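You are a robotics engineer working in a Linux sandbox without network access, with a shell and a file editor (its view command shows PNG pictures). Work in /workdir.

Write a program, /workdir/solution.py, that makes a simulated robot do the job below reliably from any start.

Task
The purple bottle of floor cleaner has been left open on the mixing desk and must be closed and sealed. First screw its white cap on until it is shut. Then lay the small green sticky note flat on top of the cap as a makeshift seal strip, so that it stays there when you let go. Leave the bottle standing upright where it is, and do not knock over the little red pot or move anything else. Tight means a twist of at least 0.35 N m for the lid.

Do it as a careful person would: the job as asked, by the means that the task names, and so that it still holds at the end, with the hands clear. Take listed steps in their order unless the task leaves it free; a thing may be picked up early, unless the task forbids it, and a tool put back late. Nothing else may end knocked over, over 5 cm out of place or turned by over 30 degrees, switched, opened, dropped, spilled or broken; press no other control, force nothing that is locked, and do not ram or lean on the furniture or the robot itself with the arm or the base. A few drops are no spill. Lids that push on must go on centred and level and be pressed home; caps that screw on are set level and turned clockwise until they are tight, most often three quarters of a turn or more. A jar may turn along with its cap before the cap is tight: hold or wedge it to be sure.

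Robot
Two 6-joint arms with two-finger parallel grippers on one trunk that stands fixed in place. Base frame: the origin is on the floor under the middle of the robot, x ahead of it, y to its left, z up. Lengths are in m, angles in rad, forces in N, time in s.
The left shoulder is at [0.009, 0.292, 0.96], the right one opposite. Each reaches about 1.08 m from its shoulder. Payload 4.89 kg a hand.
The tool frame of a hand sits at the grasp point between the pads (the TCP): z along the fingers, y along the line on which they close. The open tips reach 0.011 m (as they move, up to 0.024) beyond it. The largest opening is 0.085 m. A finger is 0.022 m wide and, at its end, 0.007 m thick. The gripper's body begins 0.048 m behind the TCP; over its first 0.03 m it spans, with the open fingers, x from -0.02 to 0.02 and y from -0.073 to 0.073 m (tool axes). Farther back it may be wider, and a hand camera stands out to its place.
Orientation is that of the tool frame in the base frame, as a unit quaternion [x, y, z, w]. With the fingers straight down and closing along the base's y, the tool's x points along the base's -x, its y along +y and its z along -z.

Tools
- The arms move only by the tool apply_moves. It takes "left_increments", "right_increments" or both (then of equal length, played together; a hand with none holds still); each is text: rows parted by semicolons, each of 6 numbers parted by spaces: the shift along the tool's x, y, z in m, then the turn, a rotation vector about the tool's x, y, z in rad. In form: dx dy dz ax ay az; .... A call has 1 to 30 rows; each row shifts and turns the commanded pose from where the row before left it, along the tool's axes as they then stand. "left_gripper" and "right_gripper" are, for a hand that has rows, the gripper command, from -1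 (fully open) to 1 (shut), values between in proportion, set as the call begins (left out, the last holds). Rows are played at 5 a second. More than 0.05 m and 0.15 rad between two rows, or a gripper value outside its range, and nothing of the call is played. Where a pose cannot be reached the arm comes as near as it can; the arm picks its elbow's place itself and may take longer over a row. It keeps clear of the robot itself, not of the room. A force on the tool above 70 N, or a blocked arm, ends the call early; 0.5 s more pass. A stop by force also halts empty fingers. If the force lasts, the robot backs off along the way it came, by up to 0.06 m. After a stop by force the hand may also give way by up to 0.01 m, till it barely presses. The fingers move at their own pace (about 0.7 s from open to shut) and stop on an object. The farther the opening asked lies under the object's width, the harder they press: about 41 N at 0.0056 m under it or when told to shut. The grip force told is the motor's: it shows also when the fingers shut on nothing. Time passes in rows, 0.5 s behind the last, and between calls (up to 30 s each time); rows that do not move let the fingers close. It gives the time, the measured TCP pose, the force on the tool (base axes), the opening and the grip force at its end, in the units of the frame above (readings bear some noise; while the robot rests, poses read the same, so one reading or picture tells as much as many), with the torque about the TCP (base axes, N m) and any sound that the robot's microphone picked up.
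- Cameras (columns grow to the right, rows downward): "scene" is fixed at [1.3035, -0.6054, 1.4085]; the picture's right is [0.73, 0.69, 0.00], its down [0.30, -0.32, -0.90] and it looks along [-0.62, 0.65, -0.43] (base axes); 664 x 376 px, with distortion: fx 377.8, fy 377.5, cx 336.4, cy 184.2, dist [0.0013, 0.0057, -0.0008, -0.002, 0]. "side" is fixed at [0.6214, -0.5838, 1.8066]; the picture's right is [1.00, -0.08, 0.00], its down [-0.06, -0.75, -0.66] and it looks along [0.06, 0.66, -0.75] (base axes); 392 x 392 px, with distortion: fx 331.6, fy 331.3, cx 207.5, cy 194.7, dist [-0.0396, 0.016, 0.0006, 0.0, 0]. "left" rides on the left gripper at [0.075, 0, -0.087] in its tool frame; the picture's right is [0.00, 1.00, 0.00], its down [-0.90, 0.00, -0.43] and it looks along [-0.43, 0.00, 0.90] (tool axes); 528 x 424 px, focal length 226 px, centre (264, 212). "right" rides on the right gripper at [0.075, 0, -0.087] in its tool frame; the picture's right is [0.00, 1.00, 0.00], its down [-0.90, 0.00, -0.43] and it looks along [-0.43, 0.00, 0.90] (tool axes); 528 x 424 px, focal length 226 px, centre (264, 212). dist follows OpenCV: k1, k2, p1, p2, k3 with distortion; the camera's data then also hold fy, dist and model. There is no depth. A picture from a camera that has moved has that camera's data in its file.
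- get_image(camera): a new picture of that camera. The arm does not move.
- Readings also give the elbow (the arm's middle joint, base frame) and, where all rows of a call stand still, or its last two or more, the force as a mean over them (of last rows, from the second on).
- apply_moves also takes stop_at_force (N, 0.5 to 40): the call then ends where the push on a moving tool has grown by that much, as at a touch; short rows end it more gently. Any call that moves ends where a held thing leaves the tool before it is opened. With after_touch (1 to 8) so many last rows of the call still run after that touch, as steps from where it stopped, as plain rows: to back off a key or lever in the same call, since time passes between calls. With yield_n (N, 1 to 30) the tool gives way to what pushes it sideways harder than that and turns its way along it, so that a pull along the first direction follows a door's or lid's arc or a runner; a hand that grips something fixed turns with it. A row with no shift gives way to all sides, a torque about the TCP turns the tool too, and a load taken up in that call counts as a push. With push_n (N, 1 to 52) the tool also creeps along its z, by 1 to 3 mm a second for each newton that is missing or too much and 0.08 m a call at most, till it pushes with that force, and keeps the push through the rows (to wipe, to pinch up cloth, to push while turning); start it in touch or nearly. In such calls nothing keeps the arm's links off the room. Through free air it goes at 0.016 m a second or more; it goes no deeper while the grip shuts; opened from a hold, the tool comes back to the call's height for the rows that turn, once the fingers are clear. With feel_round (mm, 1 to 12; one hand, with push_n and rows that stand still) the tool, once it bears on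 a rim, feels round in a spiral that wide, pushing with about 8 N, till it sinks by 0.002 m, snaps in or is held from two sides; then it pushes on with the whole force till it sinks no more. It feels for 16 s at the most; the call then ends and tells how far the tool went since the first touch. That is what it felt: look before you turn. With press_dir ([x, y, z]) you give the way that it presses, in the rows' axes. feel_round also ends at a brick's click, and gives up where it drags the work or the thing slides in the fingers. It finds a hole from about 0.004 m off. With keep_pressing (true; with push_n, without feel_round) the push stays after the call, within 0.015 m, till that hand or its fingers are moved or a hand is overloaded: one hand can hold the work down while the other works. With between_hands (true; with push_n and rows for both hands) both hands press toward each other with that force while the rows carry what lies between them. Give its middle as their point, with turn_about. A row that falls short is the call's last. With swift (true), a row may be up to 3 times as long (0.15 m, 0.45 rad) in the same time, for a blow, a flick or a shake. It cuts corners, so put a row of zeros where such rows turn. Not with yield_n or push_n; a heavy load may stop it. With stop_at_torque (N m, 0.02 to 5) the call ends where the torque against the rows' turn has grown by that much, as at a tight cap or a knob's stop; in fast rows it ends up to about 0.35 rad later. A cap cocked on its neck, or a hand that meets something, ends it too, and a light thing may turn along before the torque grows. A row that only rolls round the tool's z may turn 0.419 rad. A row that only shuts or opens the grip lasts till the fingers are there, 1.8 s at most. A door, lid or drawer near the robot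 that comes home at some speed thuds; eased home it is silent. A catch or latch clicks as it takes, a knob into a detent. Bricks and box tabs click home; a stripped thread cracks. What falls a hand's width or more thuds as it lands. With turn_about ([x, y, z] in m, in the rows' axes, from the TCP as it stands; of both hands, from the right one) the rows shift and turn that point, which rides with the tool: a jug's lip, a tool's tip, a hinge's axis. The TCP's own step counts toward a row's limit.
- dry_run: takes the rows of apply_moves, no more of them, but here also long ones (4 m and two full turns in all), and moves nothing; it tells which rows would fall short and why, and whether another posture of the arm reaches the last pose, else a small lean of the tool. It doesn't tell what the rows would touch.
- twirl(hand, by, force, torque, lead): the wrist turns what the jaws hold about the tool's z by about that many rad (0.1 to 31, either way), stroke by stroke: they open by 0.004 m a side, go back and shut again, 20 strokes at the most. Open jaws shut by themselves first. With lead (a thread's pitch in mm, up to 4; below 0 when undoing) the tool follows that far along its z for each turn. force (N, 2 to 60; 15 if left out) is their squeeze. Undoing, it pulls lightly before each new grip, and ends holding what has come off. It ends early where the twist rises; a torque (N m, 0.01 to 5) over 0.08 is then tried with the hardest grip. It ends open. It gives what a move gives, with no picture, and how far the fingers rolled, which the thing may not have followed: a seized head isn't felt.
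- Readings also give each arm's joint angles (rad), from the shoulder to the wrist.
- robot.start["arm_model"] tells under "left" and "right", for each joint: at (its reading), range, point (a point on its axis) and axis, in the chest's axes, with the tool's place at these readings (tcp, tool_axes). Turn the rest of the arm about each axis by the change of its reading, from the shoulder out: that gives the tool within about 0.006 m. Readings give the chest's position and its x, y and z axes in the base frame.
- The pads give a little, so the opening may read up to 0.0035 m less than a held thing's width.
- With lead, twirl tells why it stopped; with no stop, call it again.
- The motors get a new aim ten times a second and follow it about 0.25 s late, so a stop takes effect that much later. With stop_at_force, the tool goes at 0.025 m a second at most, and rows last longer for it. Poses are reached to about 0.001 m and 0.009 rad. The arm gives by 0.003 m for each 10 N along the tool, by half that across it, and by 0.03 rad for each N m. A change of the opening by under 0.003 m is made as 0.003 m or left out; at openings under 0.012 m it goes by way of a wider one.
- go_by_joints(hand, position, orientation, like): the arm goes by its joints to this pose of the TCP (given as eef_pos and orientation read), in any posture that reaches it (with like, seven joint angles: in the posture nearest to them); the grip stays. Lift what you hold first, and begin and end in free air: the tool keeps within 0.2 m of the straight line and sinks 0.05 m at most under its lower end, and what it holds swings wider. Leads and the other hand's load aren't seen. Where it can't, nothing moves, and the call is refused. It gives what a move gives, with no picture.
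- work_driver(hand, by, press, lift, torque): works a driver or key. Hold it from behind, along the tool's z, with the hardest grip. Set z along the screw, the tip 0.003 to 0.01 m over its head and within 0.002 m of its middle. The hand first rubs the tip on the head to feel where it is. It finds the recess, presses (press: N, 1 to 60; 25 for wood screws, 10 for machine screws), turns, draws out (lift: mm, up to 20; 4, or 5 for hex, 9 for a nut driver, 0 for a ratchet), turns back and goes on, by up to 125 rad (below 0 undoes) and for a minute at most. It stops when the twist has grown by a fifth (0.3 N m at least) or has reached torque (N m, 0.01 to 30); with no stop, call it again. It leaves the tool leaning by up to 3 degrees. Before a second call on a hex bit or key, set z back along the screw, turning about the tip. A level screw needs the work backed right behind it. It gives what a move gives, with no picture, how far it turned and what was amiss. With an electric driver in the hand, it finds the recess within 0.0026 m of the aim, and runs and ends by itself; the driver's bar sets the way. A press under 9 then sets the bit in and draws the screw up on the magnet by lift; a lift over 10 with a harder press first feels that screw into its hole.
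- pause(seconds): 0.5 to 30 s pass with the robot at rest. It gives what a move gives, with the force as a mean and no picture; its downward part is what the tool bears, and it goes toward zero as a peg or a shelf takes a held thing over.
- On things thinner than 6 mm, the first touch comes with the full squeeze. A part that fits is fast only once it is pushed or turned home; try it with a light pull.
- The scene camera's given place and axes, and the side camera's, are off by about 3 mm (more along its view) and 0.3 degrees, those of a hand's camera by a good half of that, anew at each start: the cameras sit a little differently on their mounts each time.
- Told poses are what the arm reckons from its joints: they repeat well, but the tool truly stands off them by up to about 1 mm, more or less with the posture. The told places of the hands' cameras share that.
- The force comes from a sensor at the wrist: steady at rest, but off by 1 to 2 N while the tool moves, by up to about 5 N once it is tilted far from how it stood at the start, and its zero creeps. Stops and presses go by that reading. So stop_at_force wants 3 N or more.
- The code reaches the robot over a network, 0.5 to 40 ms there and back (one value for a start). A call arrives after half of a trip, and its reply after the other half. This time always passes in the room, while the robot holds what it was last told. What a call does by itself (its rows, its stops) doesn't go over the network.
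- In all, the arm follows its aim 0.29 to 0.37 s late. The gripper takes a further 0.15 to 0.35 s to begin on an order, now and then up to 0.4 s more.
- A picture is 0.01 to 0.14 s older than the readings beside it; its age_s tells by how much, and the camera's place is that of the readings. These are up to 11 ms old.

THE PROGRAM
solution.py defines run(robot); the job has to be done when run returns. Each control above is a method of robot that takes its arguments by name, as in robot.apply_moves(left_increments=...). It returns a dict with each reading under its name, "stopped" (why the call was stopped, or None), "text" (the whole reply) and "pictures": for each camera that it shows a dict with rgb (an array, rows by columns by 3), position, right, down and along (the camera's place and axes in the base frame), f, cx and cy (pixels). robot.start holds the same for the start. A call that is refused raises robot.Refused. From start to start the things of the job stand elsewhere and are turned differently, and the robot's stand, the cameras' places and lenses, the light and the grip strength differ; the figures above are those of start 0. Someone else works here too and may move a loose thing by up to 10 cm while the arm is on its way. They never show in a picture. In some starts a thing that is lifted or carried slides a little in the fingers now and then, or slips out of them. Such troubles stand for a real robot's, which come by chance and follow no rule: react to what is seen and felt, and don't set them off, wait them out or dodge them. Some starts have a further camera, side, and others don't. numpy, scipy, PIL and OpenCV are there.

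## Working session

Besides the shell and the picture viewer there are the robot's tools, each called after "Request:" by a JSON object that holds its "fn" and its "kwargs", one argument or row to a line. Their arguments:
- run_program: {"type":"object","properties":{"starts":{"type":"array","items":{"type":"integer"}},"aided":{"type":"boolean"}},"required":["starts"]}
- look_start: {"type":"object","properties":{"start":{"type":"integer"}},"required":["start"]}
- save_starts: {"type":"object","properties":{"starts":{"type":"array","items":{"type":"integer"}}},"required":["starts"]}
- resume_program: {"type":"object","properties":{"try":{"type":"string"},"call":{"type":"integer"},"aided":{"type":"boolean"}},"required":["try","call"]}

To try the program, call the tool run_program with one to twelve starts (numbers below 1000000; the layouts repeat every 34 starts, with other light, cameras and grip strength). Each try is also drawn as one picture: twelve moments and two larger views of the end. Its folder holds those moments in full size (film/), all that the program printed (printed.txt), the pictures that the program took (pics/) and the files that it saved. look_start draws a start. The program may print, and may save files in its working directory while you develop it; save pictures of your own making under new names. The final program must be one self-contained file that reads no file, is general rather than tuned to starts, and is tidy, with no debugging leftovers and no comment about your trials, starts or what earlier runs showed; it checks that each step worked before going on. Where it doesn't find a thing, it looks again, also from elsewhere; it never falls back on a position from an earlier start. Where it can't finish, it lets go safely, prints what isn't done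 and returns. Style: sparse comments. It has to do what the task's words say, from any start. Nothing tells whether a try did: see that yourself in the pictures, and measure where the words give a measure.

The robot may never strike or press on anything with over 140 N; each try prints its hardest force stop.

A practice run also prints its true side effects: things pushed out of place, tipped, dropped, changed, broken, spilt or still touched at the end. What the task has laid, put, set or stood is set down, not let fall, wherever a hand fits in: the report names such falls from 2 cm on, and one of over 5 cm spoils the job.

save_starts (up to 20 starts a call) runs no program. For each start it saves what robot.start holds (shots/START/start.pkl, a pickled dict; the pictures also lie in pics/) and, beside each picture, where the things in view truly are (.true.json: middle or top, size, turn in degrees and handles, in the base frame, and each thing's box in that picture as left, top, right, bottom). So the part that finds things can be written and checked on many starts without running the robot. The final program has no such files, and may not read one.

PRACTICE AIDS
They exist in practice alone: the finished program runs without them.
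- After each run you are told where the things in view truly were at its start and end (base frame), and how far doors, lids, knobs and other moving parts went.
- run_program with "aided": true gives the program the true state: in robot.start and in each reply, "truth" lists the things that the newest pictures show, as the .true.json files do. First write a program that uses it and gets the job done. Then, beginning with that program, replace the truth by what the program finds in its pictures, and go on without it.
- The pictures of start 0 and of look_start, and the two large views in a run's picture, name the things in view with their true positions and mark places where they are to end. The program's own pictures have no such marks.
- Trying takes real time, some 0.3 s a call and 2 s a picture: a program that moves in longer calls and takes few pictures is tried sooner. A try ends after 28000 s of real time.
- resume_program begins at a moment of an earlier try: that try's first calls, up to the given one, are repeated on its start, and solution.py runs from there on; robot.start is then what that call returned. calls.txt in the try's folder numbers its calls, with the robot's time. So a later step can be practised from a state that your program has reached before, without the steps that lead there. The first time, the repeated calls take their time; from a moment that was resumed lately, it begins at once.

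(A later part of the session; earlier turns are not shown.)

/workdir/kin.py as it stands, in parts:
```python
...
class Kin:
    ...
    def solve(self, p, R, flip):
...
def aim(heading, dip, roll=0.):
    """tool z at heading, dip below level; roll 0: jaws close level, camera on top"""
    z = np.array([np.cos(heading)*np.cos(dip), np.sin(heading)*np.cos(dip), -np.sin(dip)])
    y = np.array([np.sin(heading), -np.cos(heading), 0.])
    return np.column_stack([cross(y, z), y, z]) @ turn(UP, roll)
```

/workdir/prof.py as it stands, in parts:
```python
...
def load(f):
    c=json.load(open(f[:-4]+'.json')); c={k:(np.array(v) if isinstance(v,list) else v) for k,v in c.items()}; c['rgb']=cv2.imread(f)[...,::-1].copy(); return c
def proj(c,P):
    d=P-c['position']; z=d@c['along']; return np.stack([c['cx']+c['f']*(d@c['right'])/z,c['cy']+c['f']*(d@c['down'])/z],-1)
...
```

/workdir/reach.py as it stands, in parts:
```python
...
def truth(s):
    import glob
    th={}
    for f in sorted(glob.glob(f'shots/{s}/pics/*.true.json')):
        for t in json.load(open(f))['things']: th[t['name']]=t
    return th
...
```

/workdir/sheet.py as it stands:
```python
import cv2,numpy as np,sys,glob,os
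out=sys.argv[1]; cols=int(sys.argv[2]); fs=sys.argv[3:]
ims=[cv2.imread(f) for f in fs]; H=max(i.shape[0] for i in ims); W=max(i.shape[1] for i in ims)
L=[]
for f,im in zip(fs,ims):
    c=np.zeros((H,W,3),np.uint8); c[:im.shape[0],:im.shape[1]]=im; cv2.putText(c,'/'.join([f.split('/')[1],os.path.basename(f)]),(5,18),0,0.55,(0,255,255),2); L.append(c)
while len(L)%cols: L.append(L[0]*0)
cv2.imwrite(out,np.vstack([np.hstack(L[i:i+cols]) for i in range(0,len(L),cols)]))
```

Request:
{"fn": "resume_program", "kwargs": {
  "try": "runs/022_start2",
  "call": 170,
  "aided": true
}}

```text
start 2: the program ran to its end; ended at 301 s after 58 calls; force stops 0; side effects: none; picture: runs/023_start2/film.png
truly, at the start (base frame, m): cleaner bottle middle [1.015, 0.039, 0.968], turned 40.0 degrees; sticky note middle [0.806, 0.113, 0.894], turned -45.0 degrees; lid middle [1.032, -0.141, 0.853], turned -45.0 degrees
truly, at the end (base frame, m): cleaner bottle middle [1.009, 0.039, 0.968], turned 33.0 degrees; sticky note middle [0.988, 0.059, 1.095], turned -45.0 degrees; lid middle [1.009, 0.039, 1.083], turned 63.0 degrees; controller record button middle [1.016, 0.216, 0.956], slid to -0.0 (shut 0.0, open 0.003); controller play button middle [0.996, 0.236, 0.956], slid to -0.0 (shut 0.0, open 0.003); controller stop button middle [0.976, 0.255, 0.956], slid to -0.0 (shut 0.0, open 0.003); jog wheel middle [1.025, 0.269, 0.986], turned to 0.0 degrees (shut 0.0, open 270.0); controller rewind button middle [0.956, 0.275, 0.956], slid to -0.0 (shut 0.0, open 0.003); master fader middle [0.934, 0.309, 0.964], slid to 0.0419 (shut 0.0, open 0.085); controller bounce button middle [1.074, 0.279, 1.007], slid to -0.0 (shut 0.0, open 0.003); controller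 click button middle [1.054, 0.298, 1.007], slid to -0.0 (shut 0.0, open 0.003); controller loop button middle [1.034, 0.318, 1.007], slid to -0.0 (shut 0.0, open 0.003); reverb fader middle [0.904, 0.318, 0.956], slid to 0.0249 (shut 0.0, open 0.085); controller undo button middle [1.092, 0.297, 1.023], slid to -0.0 (shut 0.0, open 0.003); controller mark button middle [1.072, 0.317, 1.023], slid to -0.0 (shut 0.0, open 0.003); controller save button middle [1.053, 0.336, 1.023], slid to -0.0 (shut 0.0, open 0.003)
truly, parts that move: controller play button slides from 0 (shut) to 3 (open) mm: -0 at the start, -0 to -0 on the way, -0 at the end; controller record button slides from 0 (shut) to 3 (open) mm: -0 at the start, -0 to -0 on the way, -0 at the end; controller stop button slides from 0 (shut) to 3 (open) mm: -0 at the start, -0 to -0 on the way, -0 at the end; jog wheel turns from 0 (shut) to 270 (open) degrees: 0 at the start, 0 to 0 on the way, 0 at the end; controller rewind button slides from 0 (shut) to 3 (open) mm: -0 at the start, -0 to -0 on the way, -0 at the end; master fader slides from 0 (shut) to 85 (open) mm: 42.5 at the start, 41.9 to 42.5 on the way, 41.9 at the end; controller click button slides from 0 (shut) to 3 (open) mm: -0 at the start, -0 to -0 on the way, -0 at the end; controller bounce button slides from 0 (shut) to 3 (open) mm: -0 at the start, -0 to -0 on the way, -0 at the end
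t near FL [-0.3  0.9 -1.5] gap 0.0198 [([0.805, 0.114, 0.894], -45.0, 0), ([0.805, 0.114, 0.869], -45.0, 0), ([1.009, 0.039, 1.083], 63.0, 0)]
at pot 260.2 p [0.7958 0.1056 0.8693] e [ 0.3 -0.4  2.1] h 39.9 dip 21.7 F [ 2.62  1.18 -0.74] T [0.   0.03 0.06] gap 0.0448 0.0  
pot held 262.8 p [0.7959 0.1055 0.8693] e [ 0.4 -0.5  2.1] h 39.9 dip 21.7 F [ 2.48  1.   -0.68] T [-0.02  0.07  0.09] gap 0.0275 18.6  
pot held FL [-0.3  0.9 -1.5] gap 0.0198 [([0.805, 0.114, 0.894], -45.0, 0), ([0.805, 0.114, 0.869], -45.0, 0), ([1.009, 0.039, 1.083], 63.0, 0)]
at note FL [ 0.7  0.8 -2.5] gap 0.0198 [([0.805, 0.114, 0.894], -45.0, 0), ([0.805, 0.114, 0.869], -45.0, 0), ([1.009, 0.039, 1.083], 63.0, 0)]
shut FL [ 1.1  0.5 -0.6] gap 0.0003 [([0.805, 0.114, 0.897], -45.0, 0), ([0.805, 0.114, 0.869], -45.0, 0), ([1.009, 0.039, 1.083], 63.0, 0)]
lift FL [ 0.1  0.4 -2.1] gap 0.0003 [([0.805, 0.114, 0.898], -45.0, 11), ([0.805, 0.114, 0.869], -45.0, 0), ([1.009, 0.039, 1.083], 63.0, 0)]
lift FL [ 0.2  0.8 -1.9] gap 0.0003 [([0.804, 0.114, 0.9], -45.0, 21), ([0.805, 0.114, 0.869], -45.0, 0), ([1.009, 0.039, 1.083], 63.0, 0)]
lift FL [ 0.6  1.  -2.5] gap 0.0003 [([0.804, 0.114, 0.905], -45.0, 22), ([0.805, 0.114, 0.869], -45.0, 0), ([1.009, 0.039, 1.083], 63.0, 0)]
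lift FL [ 0.7  0.8 -2.1] gap 0.0003 [([0.804, 0.114, 0.91], -45.0, 21), ([0.805, 0.114, 0.869], -45.0, 0), ([1.009, 0.039, 1.083], 63.0, 0)]
high FL [-0.4  0.8 -1.6] gap 0.0003 [([0.79, 0.128, 0.94], -45.0, 21), ([0.805, 0.114, 0.869], -45.0, 0), ([1.009, 0.039, 1.083], 63.0, 0)]
freed FL [-0.4  0.8 -1.6] gap 0.0003 [([0.79, 0.128, 0.94], -45.0, 21), ([0.805, 0.114, 0.869], -45.0, 0), ([1.009, 0.039, 1.083], 63.0, 0)]
reach False
by joints right
above FL [-0.2  1.2 -1.6] gap 0.0003 [([0.983, 0.053, 1.133], -45.0, 10), None, ([1.009, 0.039, 1.083], 63.0, 0)]
low FL [ 0.1  0.  -1.8] gap 0.0003 [([0.988, 0.051, 1.125], -45.0, 10), None, ([1.009, 0.039, 1.083], 63.0, 0)]
low FL [ 0.3  1.3 -3. ] gap 0.0003 [([0.994, 0.047, 1.111], -45.0, 10), None, ([1.009, 0.039, 1.083], 63.0, 0)]
down FL [-0.9  0.9 -1.6] gap 0.0003 [([1.001, 0.045, 1.098], -45.0, 2), None, ([1.01, 0.039, 1.083], 63.0, 0)]
open FL [ 0.1  1.  -1.6] gap 0.0147 [([1.001, 0.046, 1.097], -45.0, 7), None, ([1.009, 0.039, 1.083], 63.0, 0)]
away FL [ 0.4  1.1 -2.5] gap 0.0147 [([0.988, 0.059, 1.095], -45.0, 5), None, ([1.009, 0.039, 1.083], 63.0, 0)]
away FL [ 0.   0.4 -1.6] gap 0.0147 [([0.988, 0.059, 1.095], -45.0, 5), None, ([1.009, 0.039, 1.083], 63.0, 0)]
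```

```bash
cd /workdir; ls runs/023_start2 runs/023_start2/pics | grep -v json | tr '\n' ' '; head -5 runs/023_start2/printed.txt; python sheet.py v/s.png 4 $(ls runs/023_start2/pics/*.png | tail -n +3 | awk 'NR==1||NR==2||NR==3||NR==4||NR==5||NR==6||NR==7||NR==12||NR>=14')
```

```text
runs/023_start2: calls.txt film film.png log.pkl pics printed.txt solution.py  runs/023_start2/pics: 202_left.png 203_scene.png 206_left.png 210_right.png 212_right.png 216_right.png 218_left.png 221_right.png 224_right.png 227_right.png 229_right.png 231_right.png 233_right.png 235_right.png 238_right.png 245_right.png 247_right.png 248_left.png 250_right.png 252_right.png 253_left.png 256_right.png 258_right.png 259_left.png 261_right.png 262_left.png by joints left
reach False True [0.3972 1.0719 1.3605 3.6031 1.2923 3.0257]
pot far FL [-0.3  0.9 -1.5] gap 0.0198 [([0.805, 0.114, 0.894], -45.0, 0), ([0.805, 0.114, 0.869], -45.0, 0), ([1.009, 0.039, 1.083], 63.0, 0)]
pot near FL [-0.3  0.9 -1.5] gap 0.0198 [([0.805, 0.114, 0.894], -45.0, 0), ([0.805, 0.114, 0.869], -45.0, 0), ([1.009, 0.039, 1.083], 63.0, 0)]
at pot 260.2 p [0.7958 0.1056 0.8693] e [ 0.3 -0.4  2.1] h 39.9 dip 21.7 F [ 2.62  1.18 -0.74] T [0.   0.03 0.06] gap 0.0448 0.0  
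```

View /workdir/v/s.png

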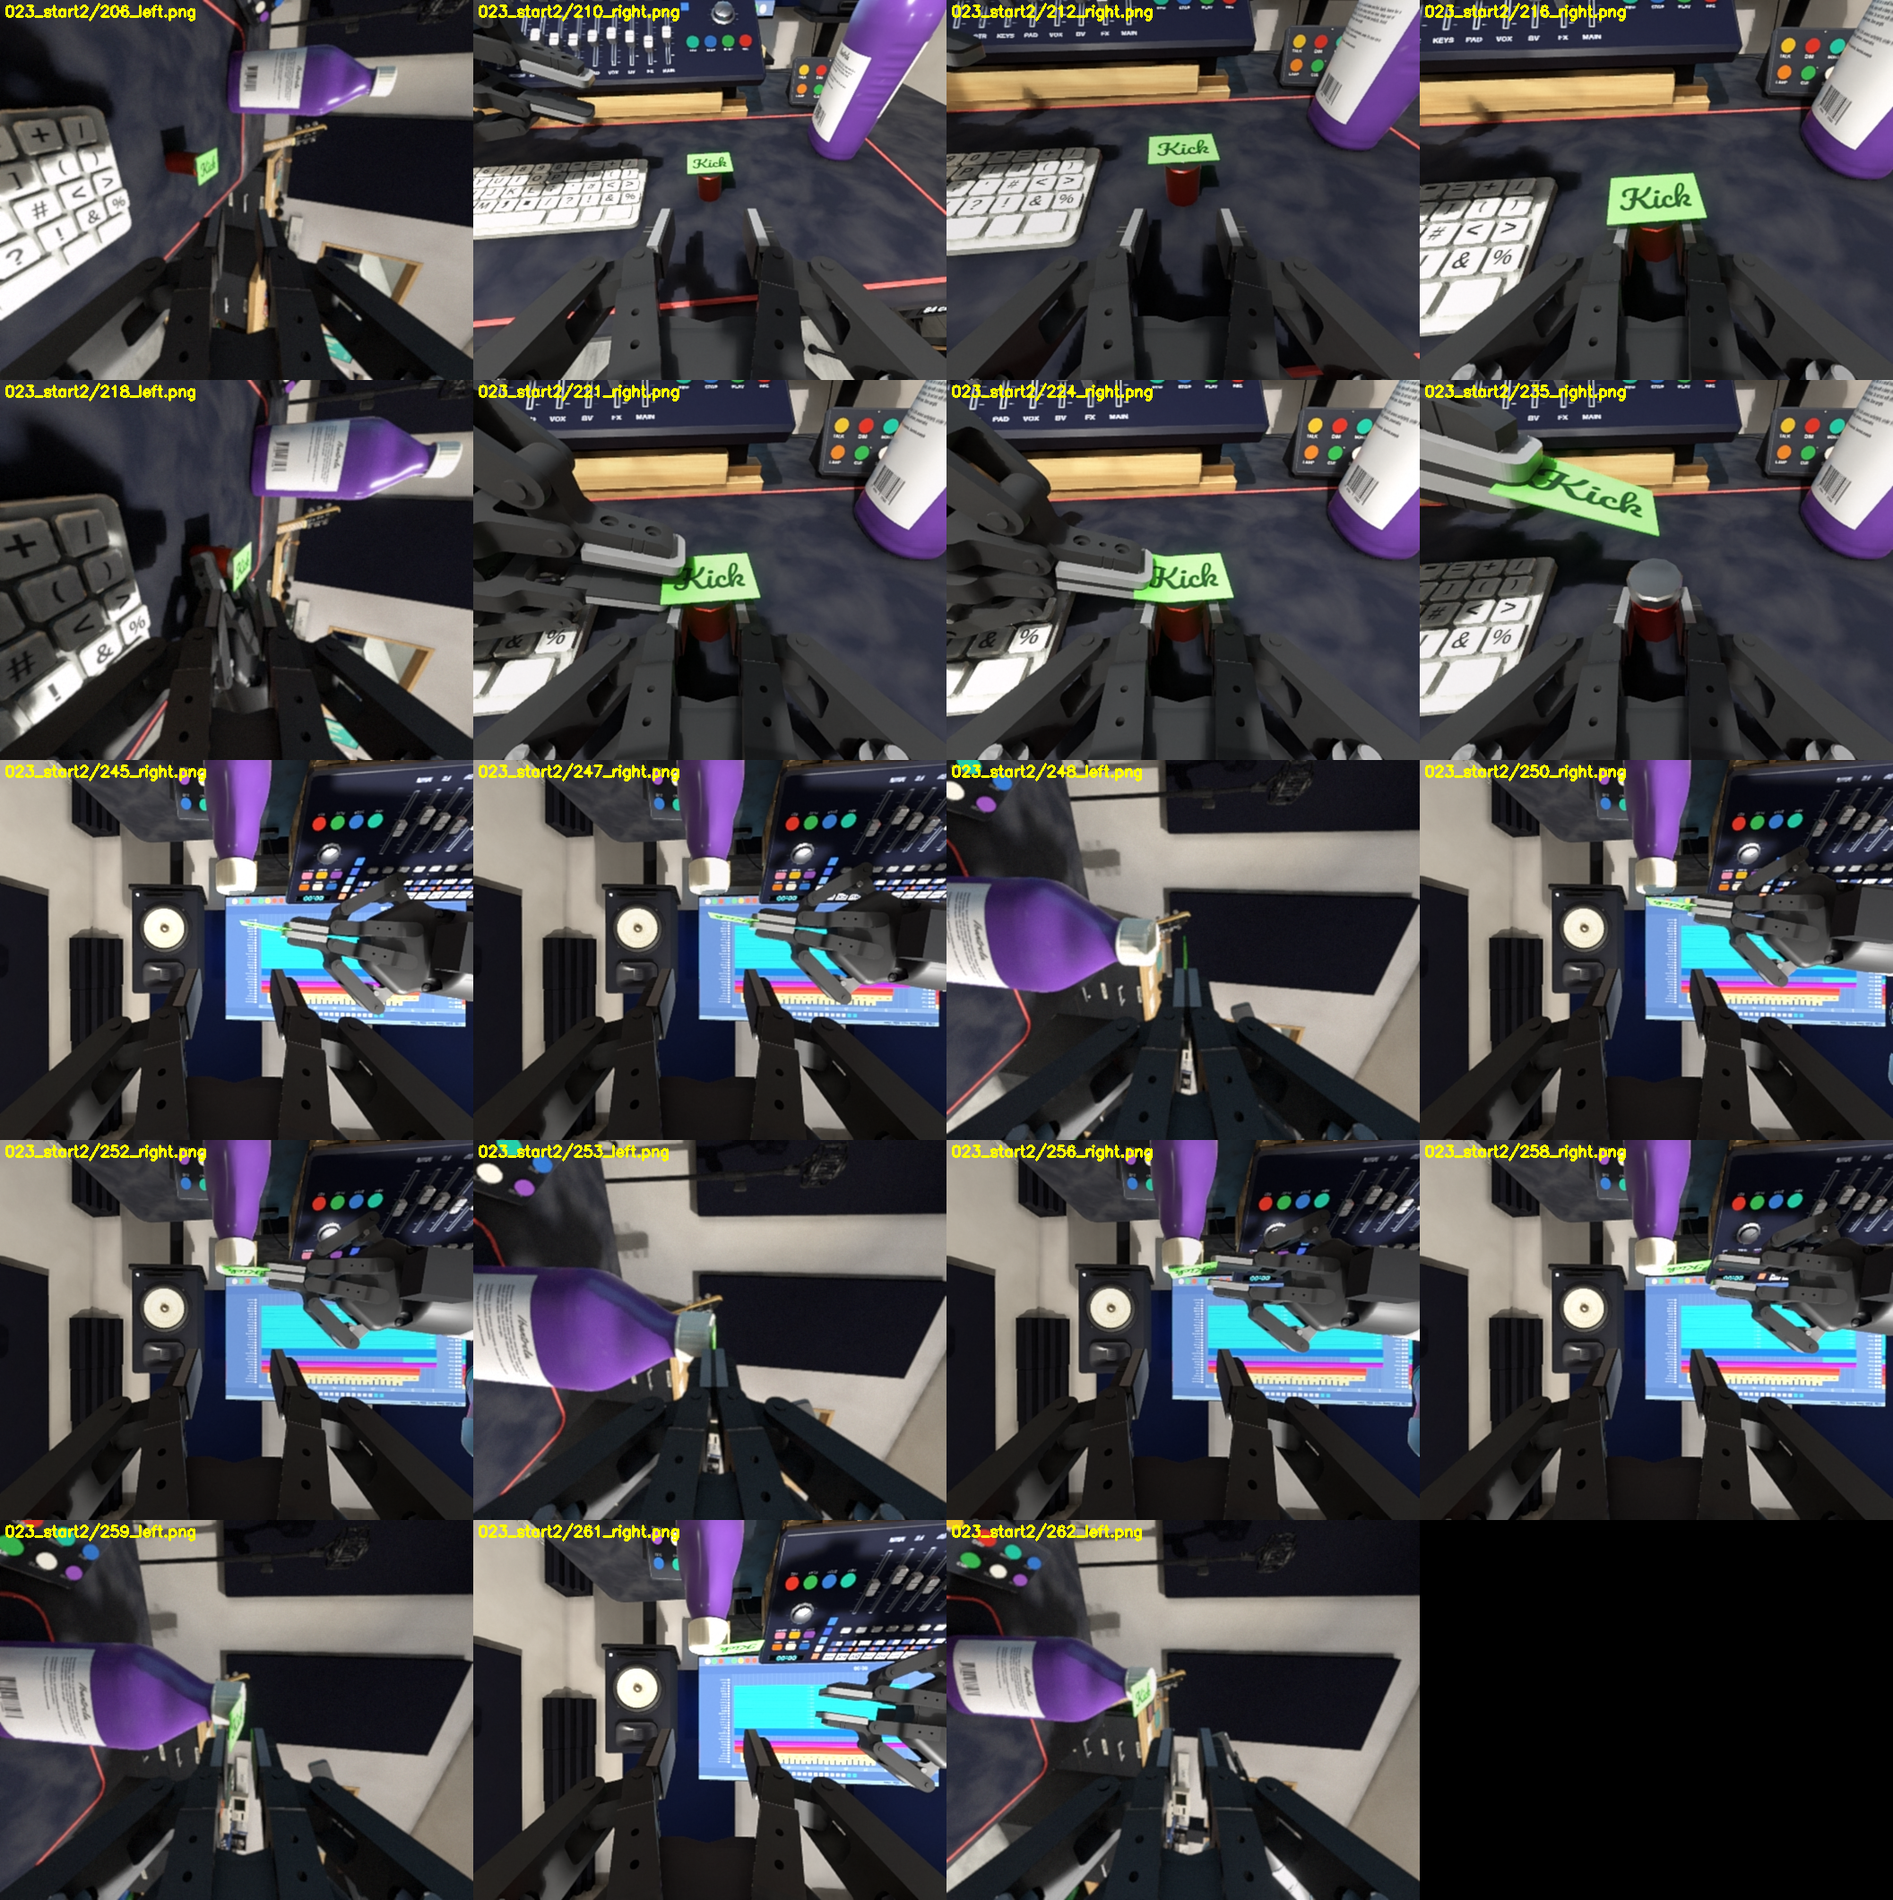

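```bash
cd /workdir; cat > reach5.py <<'E'
import pickle
from kin import *
from reach import truth
D=np.radians
def ok(K,p,R,f):
    q=K.solve(p,R,f); return q is not None and q[2]>0.2 and abs(q[5])<3.09 and abs(np.sin(q[4]))>0.15
def runs(hs):
    if not hs: return []
    o=[[hs[0],hs[0]]]
    for h in hs[1:]:
        if h==o[-1][1]+1: o[-1][1]=h
        else: o.append([h,h])
    return o
for s in [0,2,6,7,15,16,27,30,31]:
    d=pickle.load(open(f'shots/{s}/start.pkl','rb'));T=truth(s)
    KR,KL=Kin(d,'right'),Kin(d,'left')
    b=np.array(T['cleaner bottle']['centre']); top=np.r_[b[:2],1.102]
    print(s,'Lplane %.0f'%np.degrees(np.arctan2(b[1]-.42,b[0]-.06)))
    for fl in (True,False):
      out=[]
      for dip in (0,10,20):
        out.append(runs([h for h in range(-120,40) if ok(KL,top-0.042*aim(D(h),D(dip))[:,2],aim(D(h),D(dip),-np.pi/2),fl)]))
      print('   lay',fl,out)
    print('   hold',[runs([h for h in range(-120,40) if ok(KL,np.r_[b[:2],1.041]-0.004*aim(D(h),D(dip))[:,2],aim(D(h),D(dip),np.pi),False)]) for dip in (12,17,22)])
    print('   screw',[runs([h for h in range(-60,130) if ok(KR,np.r_[b[:2],1.092]-0.008*aim(D(h),D(dip))[:,2],aim(D(h),D(dip)),False)]) for dip in (24,28,32,36)])
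print(KR.lim,KL.lim)
E
python reach5.py
```

```text
0 Lplane -21
   lay True [[[-58, 16]], [[-45, 4]], []]
   lay False [[[-67, 25]], [[-84, 30]], [[-81, 33]]]
   hold [[[-84, 27]], [[-83, 30]], [[-82, 32]]]
   screw [[[-2, 10], [30, 62]], [[-1, 11], [29, 60]], [[2, 12], [28, 57]], [[7, 13], [27, 51]]]
2 Lplane -22
   lay True [[[-49, 5]], [[-30, -13]], []]
   lay False [[[-59, 16]], [[-68, 20]], [[-71, 22]]]
   hold [[[-63, 15]], [[-66, 17]], [[-68, 18]]]
   screw [[[3, 8], [28, 52]], [[6, 10], [27, 49]], [[26, 44]], [[26, 33]]]
6 Lplane -32
   lay True [[[-120, -97], [-79, 36]], [[-120, -90], [-85, 39]], [[-109, -90], [-81, 34]]]
   lay False [[[-120, -97], [-79, 36]], [[-120, -89], [-86, 39]], [[-120, -91], [-87, 39]]]
   hold [[[-120, 39]], [[-120, 39]], [[-120, 39]]]
   screw [[[-60, 17], [35, 129]], [[-60, 18], [34, 129]], [[-60, 18], [33, 129]], [[-60, 19], [32, 129]]]
7 Lplane -17
   lay True [[[-70, 39]], [[-65, 35]], [[-58, 27]]]
   lay False [[[-70, 39]], [[-91, -80], [-77, 39]], [[-93, -82], [-78, 39]]]
   hold [[[-96, 39]], [[-98, 39]], [[-99, 39]]]
   screw [[[-6, 17], [37, 82]], [[-5, 19], [36, 80]], [[-4, 19], [35, 78]], [[-1, 20], [35, 74]]]
15 Lplane -28
   lay True [[[-58, 2]], [[-42, -12]], []]
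   lay False [[[-68, 12]], [[-79, 17]], [[-81, 19]]]
   hold [[[-74, 12]], [[-78, 14]], [[-79, 15]]]
   screw [[[-37, 4], [24, 85]], [[-37, 5], [23, 83]], [[-35, 6], [22, 82]], [[-34, 7], [21, 79]]]
16 Lplane -20
   lay True [[[-69, 29]], [[-57, 20]], [[-45, 8]]]
   lay False [[[-74, 37]], [[-88, -85], [-82, 39]], [[-88, -87], [-82, 39]]]
   hold [[[-91, 39]], [[-92, 39]], [[-91, 39]]]
   screw [[[-7, 13], [33, 73]], [[-6, 14], [32, 72]], [[-4, 15], [31, 69]], [[0, 16], [30, 65]]]
27 Lplane -65
   lay True [[[-103, -28]], [[-90, -40]], []]
   lay False [[[-111, -20]], [[-120, -14]], [[-120, -11]]]
   hold [[[-120, -17]], [[-120, -14]], [[-120, -12]]]
   screw [[[-60, -33], [-22, 129]], [[-60, -33], [-22, 129]], [[-60, -32], [-23, 129]], [[-60, -32], [-23, 129]]]
30 Lplane -33
   lay True [[[-72, 7]], [[-60, -4]], [[-37, -26]]]
   lay False [[[-80, 15]], [[-96, 21]], [[-94, 25]]]
   hold [[[-98, 19]], [[-97, 22]], [[-96, 24]]]
   screw [[[-60, 2], [21, 98]], [[-60, 3], [20, 98]], [[-60, 4], [19, 98]], [[-60, 5], [19, 97]]]
31 Lplane -22
   lay True [[[-73, 28]], [[-61, 19]], [[-50, 7]]]
   lay False [[[-77, 36]], [[-91, -88], [-85, 39]], [[-92, -89], [-85, 39]]]
   hold [[[-95, 39]], [[-95, 39]], [[-95, 39]]]
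   screw [[[-23, 12], [31, 87]], [[-23, 13], [30, 86]], [[-21, 14], [29, 83]], [[-19, 14], [29, 81]]]
[[-2.96706  2.96706]
 [-1.65806  1.95477]
 [ 0.03491  2.86234]
 [-1.15192  4.76475]
 [-2.96706  2.96706]
 [-3.05433  3.05433]] [[-2.96706  2.96706]
 [-1.65806  1.95477]
 [ 0.03491  2.86234]
 [-1.15192  4.76475]
 [-2.96706  2.96706]
 [-3.05433  3.05433]]
```

```bash
cd /workdir; cat > logsheet.py <<'E'
import pickle,sys,cv2,numpy as np
out=sys.argv[1]; cols=int(sys.argv[2]); L=[]
for a in sys.argv[3:]:
    run,idx=a.split(':'); log=pickle.load(open(f'runs/{run}/log.pkl','rb'))
    for i in idx.split(','):
        e=log[int(i)]; im=e[1]['rgb'][...,::-1].copy(); c=np.zeros((424,528,3),np.uint8); im=im[:424,:528]; c[:im.shape[0],:im.shape[1]]=im
        cv2.putText(c,f'{run} {i} {e[0]}',(5,18),0,0.55,(0,255,255),2); L.append(c)
while len(L)%cols: L.append(L[0]*0)
cv2.imwrite(out,np.vstack([np.hstack(L[i:i+cols]) for i in range(0,len(L),cols)]))
E
python - <<'E'
import pickle,glob
for f in sorted(glob.glob('runs/*/log.pkl')):
    log=pickle.load(open(f,'rb')); print(f,[e[0] for e in log][:14],len(log))
import collections
C=collections.Counter()
for s in range(34):
    d=pickle.load(open(f'shots/{s}/start.pkl','rb'))
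    for k,v in d['pictures'].items():
        C[(k,v.get('model'),'dist' in v,v['rgb'].shape if k in('left','right') else 0, round(v['f']) if k in('left','right') else 0)]+=1
print(C); print(d['pictures']['left'].keys())
E
python logsheet.py v/s.png 4 022_start30:0,1,2,3,4,5,6,7,8,-2,-1
```

```text
runs/016_start0/log.pkl ['neck far', 'neck near', 'cap far', 'cap near', 'cap held', 'neck far', 'neck near', 'cap on', 'cap on h1', 'cap done', 'cap side'] 11
runs/016_start2/log.pkl ['neck far', 'neck near', 'cap far', 'cap near', 'cap held', 'neck far', 'neck near', 'cap on', 'cap on h1'] 9
runs/016_start27/log.pkl ['neck far', 'neck near', 'cap far', 'cap near', 'cap held', 'neck far', 'neck near', 'cap on', 'cap on h1'] 9
runs/016_start30/log.pkl ['neck far', 'neck near', 'cap far', 'cap near', 'cap held', 'neck far', 'neck near', 'cap on', 'cap on h1', 'cap done', 'cap side'] 11
runs/022_start2/log.pkl ['neck far', 'neck near', 'cap far', 'cap near', 'cap held', 'neck far', 'neck near', 'cap on', 'cap on h1', 'cap on', 'cap on', 'cap on', 'cap on', 'cap on'] 29
runs/022_start27/log.pkl ['neck far', 'neck near', 'cap far', 'cap near', 'cap held', 'cap far', 'cap near', 'cap held', 'neck far', 'neck near', 'cap on', 'cap on h1', 'cap on', 'cap on'] 21
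runs/022_start30/log.pkl ['neck far', 'neck near', 'cap far', 'cap near', 'cap held', 'neck far', 'neck near', 'cap on', 'cap on h1', 'cap on', 'cap on', 'cap on', 'cap on', 'cap on'] 16
runs/023_start2/log.pkl ['note far', 'pot far', 'pot near', 'pot held', 'note near', 'at note', 'shut', 'lift', 'lift', 'lift', 'lift', 'high', 'freed', 'above'] 24
Counter({('scene', 'radial', True, 0, 0): 34, ('right', None, False, (424, 528, 3), 226): 34, ('left', None, False, (424, 528, 3), 226): 34, ('side', 'radial', True, 0, 0): 34})
dict_keys(['position', 'right', 'down', 'along', 'f', 'cx', 'cy', 'age_s', 'rgb'])
```

View /workdir/v/s.png

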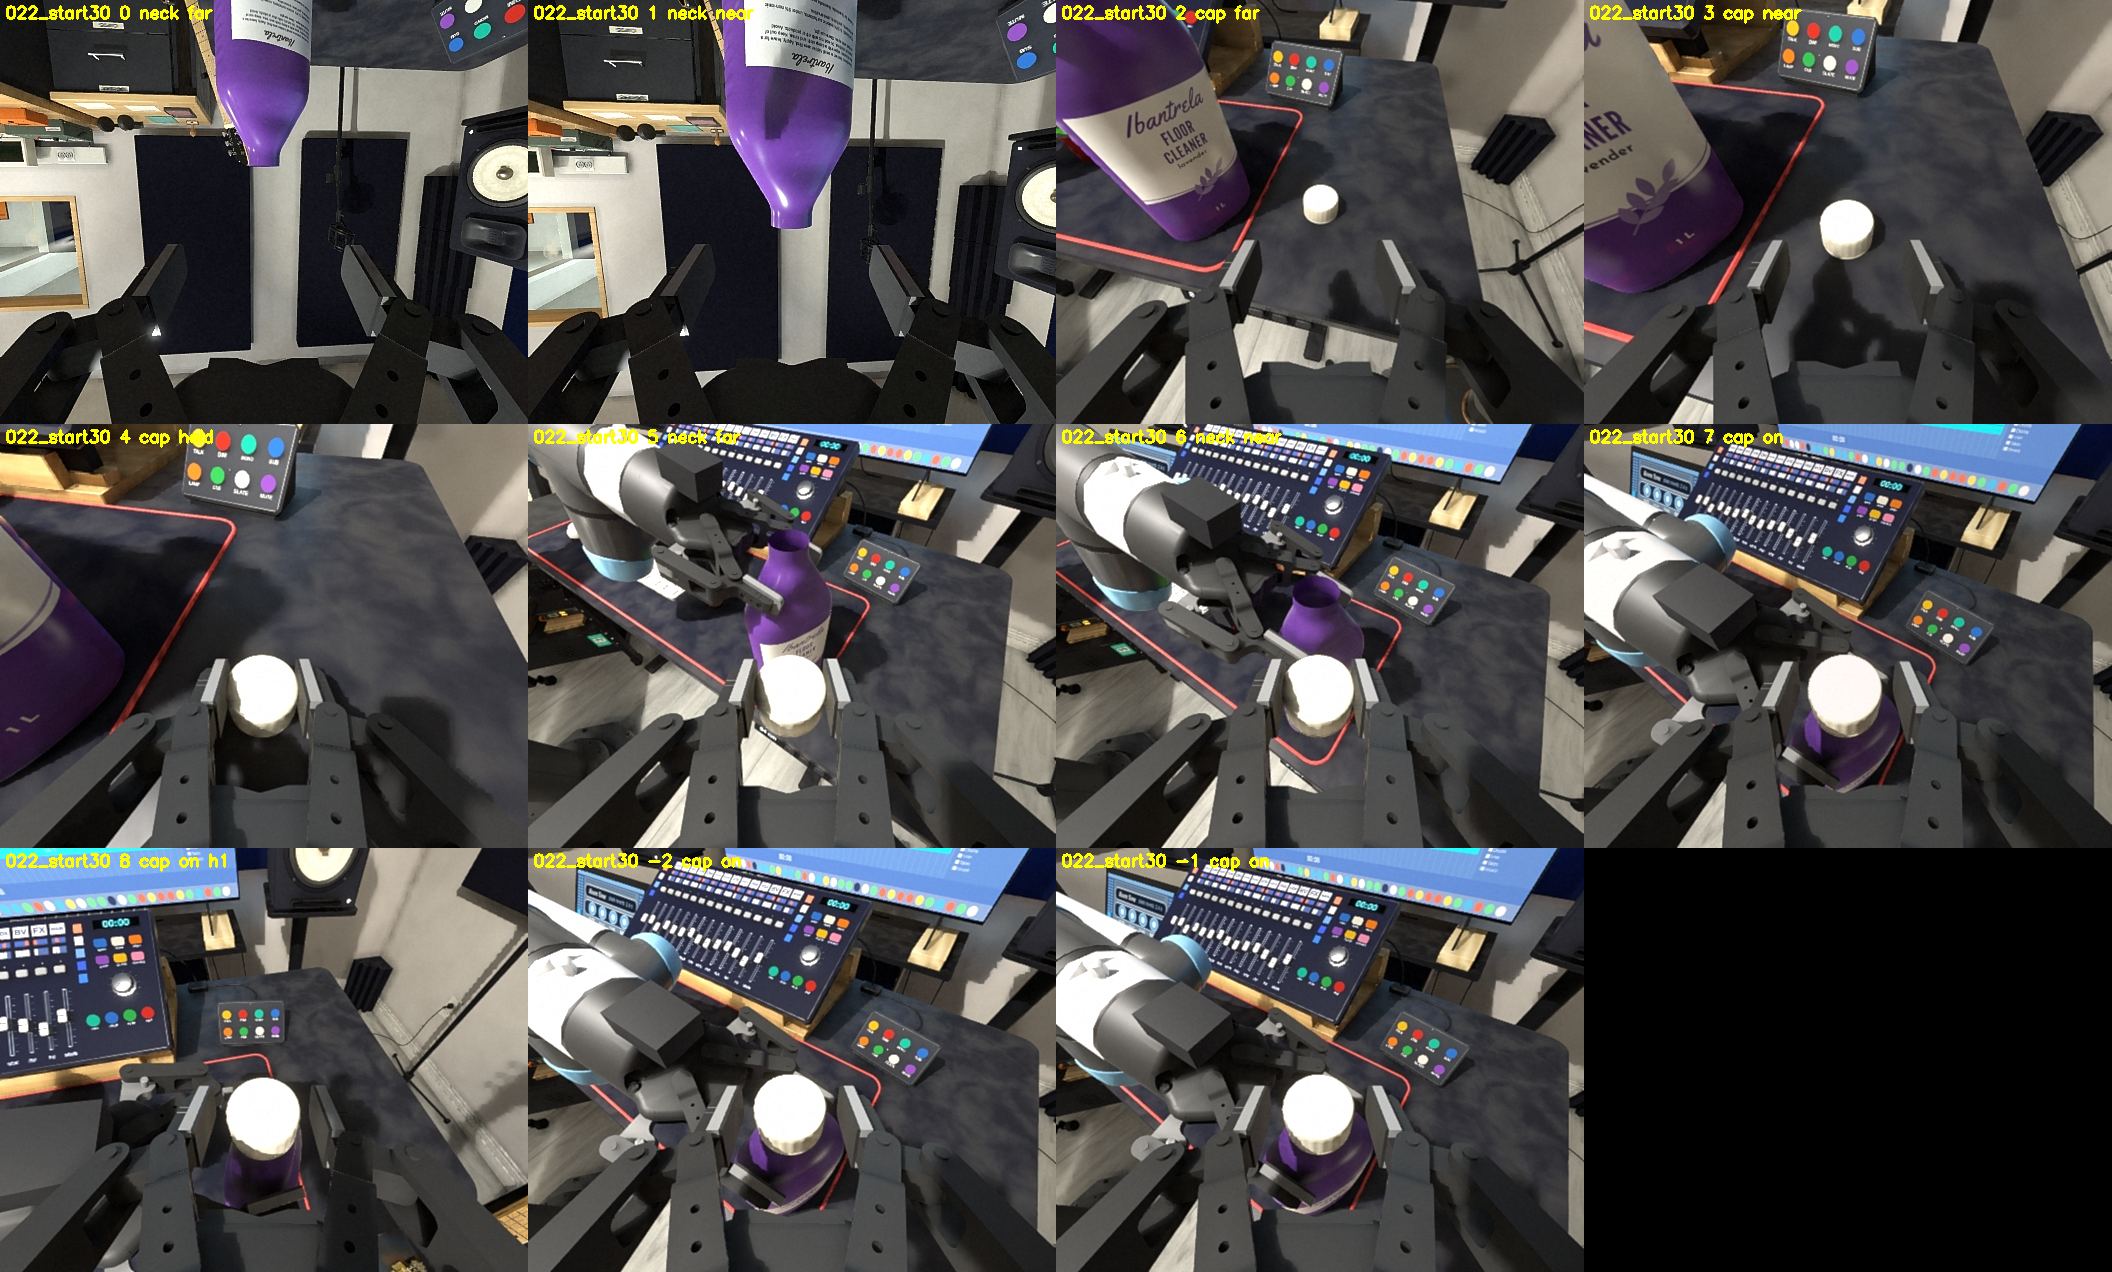

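```bash
cd /workdir; cat > vis0.py <<'E'
import pickle,cv2,numpy as np
from prof import proj
L=[]
for run in ['022_start30','022_start2','022_start27','016_start0']:
    log=pickle.load(open(f'runs/{run}/log.pkl','rb'))
    for tag,name,dz,k in [('neck near','cleaner bottle',0.105,0),('neck far','cleaner bottle',0.105,-1),('neck near','cleaner bottle',0.105,-1),('cap near','lid',0,0),('cap on','lid',0,0)]:
        e=[e for e in log if e[0]==tag][k]; t=[t for t in e[2] if t['name']==name][0]
        u,v=proj(e[1],np.array(t['centre'])+[0,0,dz]).round().astype(int)
        im=cv2.getRectSubPix(e[1]['rgb'][...,::-1].copy(),(96,96),(u-.5,v-.5))
        L.append(cv2.resize(im,None,fx=4,fy=4,interpolation=cv2.INTER_CUBIC))
cv2.imwrite('v/s.png',np.vstack([np.hstack(L[i:i+5]) for i in range(0,20,5)]))
E
python vis0.py
```

```text
(no output)
```

View /workdir/v/s.png

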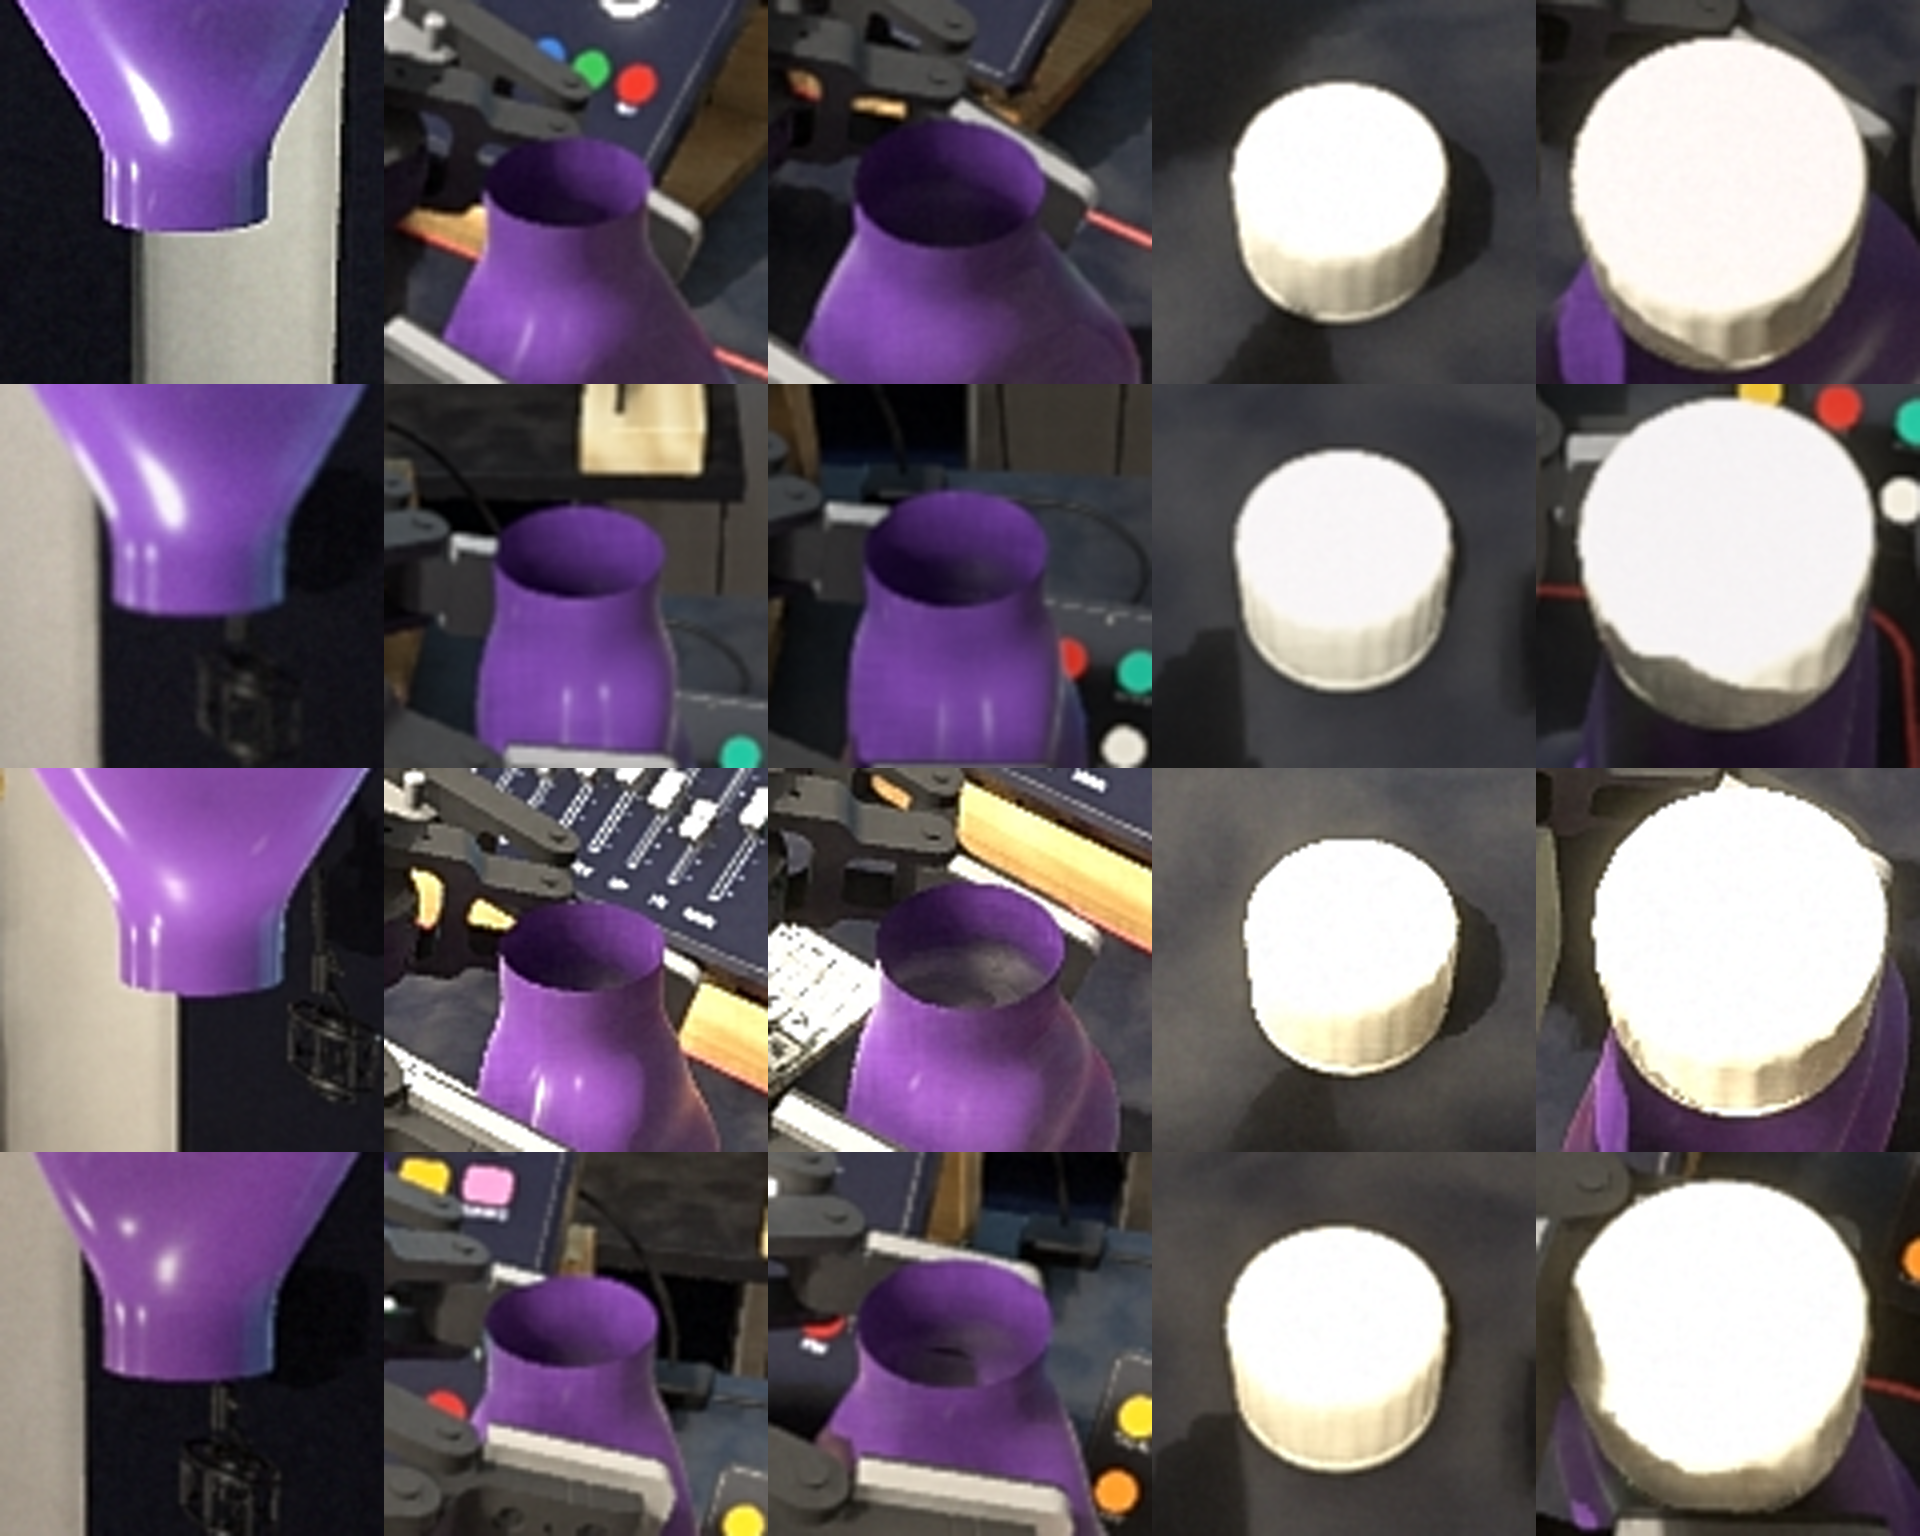

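```bash
cd /workdir; cat > vis1.py <<'E'
import pickle,cv2,numpy as np
from reach import truth
def proj(c,P):
    A=np.array([c['right'],c['down'],c['along']]); d=(P-np.array(c['position']))@A.T
    K=np.array([[c['f'],0,c['cx']],[0,c.get('fy',c['f']),c['cy']],[0,0,1.]])
    return cv2.projectPoints(d.reshape(-1,3),np.zeros(3),np.zeros(3),K,np.array(c.get('dist',[0]*5),float))[0].reshape(-1,2), d[2]
rows=[]
for s in range(34):
    d=pickle.load(open(f'shots/{s}/start.pkl','rb'));T=truth(s); r=[]
    for name,dz,sz in [('lid',0,0.07),('sticky note',-0.01,0.09),('cleaner bottle',0.06,0.17)]:
        for cam in ['scene','side','left','right']:
            c=d['pictures'][cam]; uv,z=proj(c,np.array(T[name]['centre'])+[0,0,dz]); n=int(sz*c['f']/z)
            im=cv2.getRectSubPix(c['rgb'][...,::-1].copy(),(n,n),tuple(float(v) for v in uv[0]-.5))
            r.append(cv2.resize(im,(76,76),interpolation=cv2.INTER_CUBIC))
    rows.append(np.hstack(r))
cv2.imwrite('v/s.png',np.hstack([np.vstack(rows[:17]),np.vstack(rows[17:])]))
E
python vis1.py
```

```text
(no output)
```

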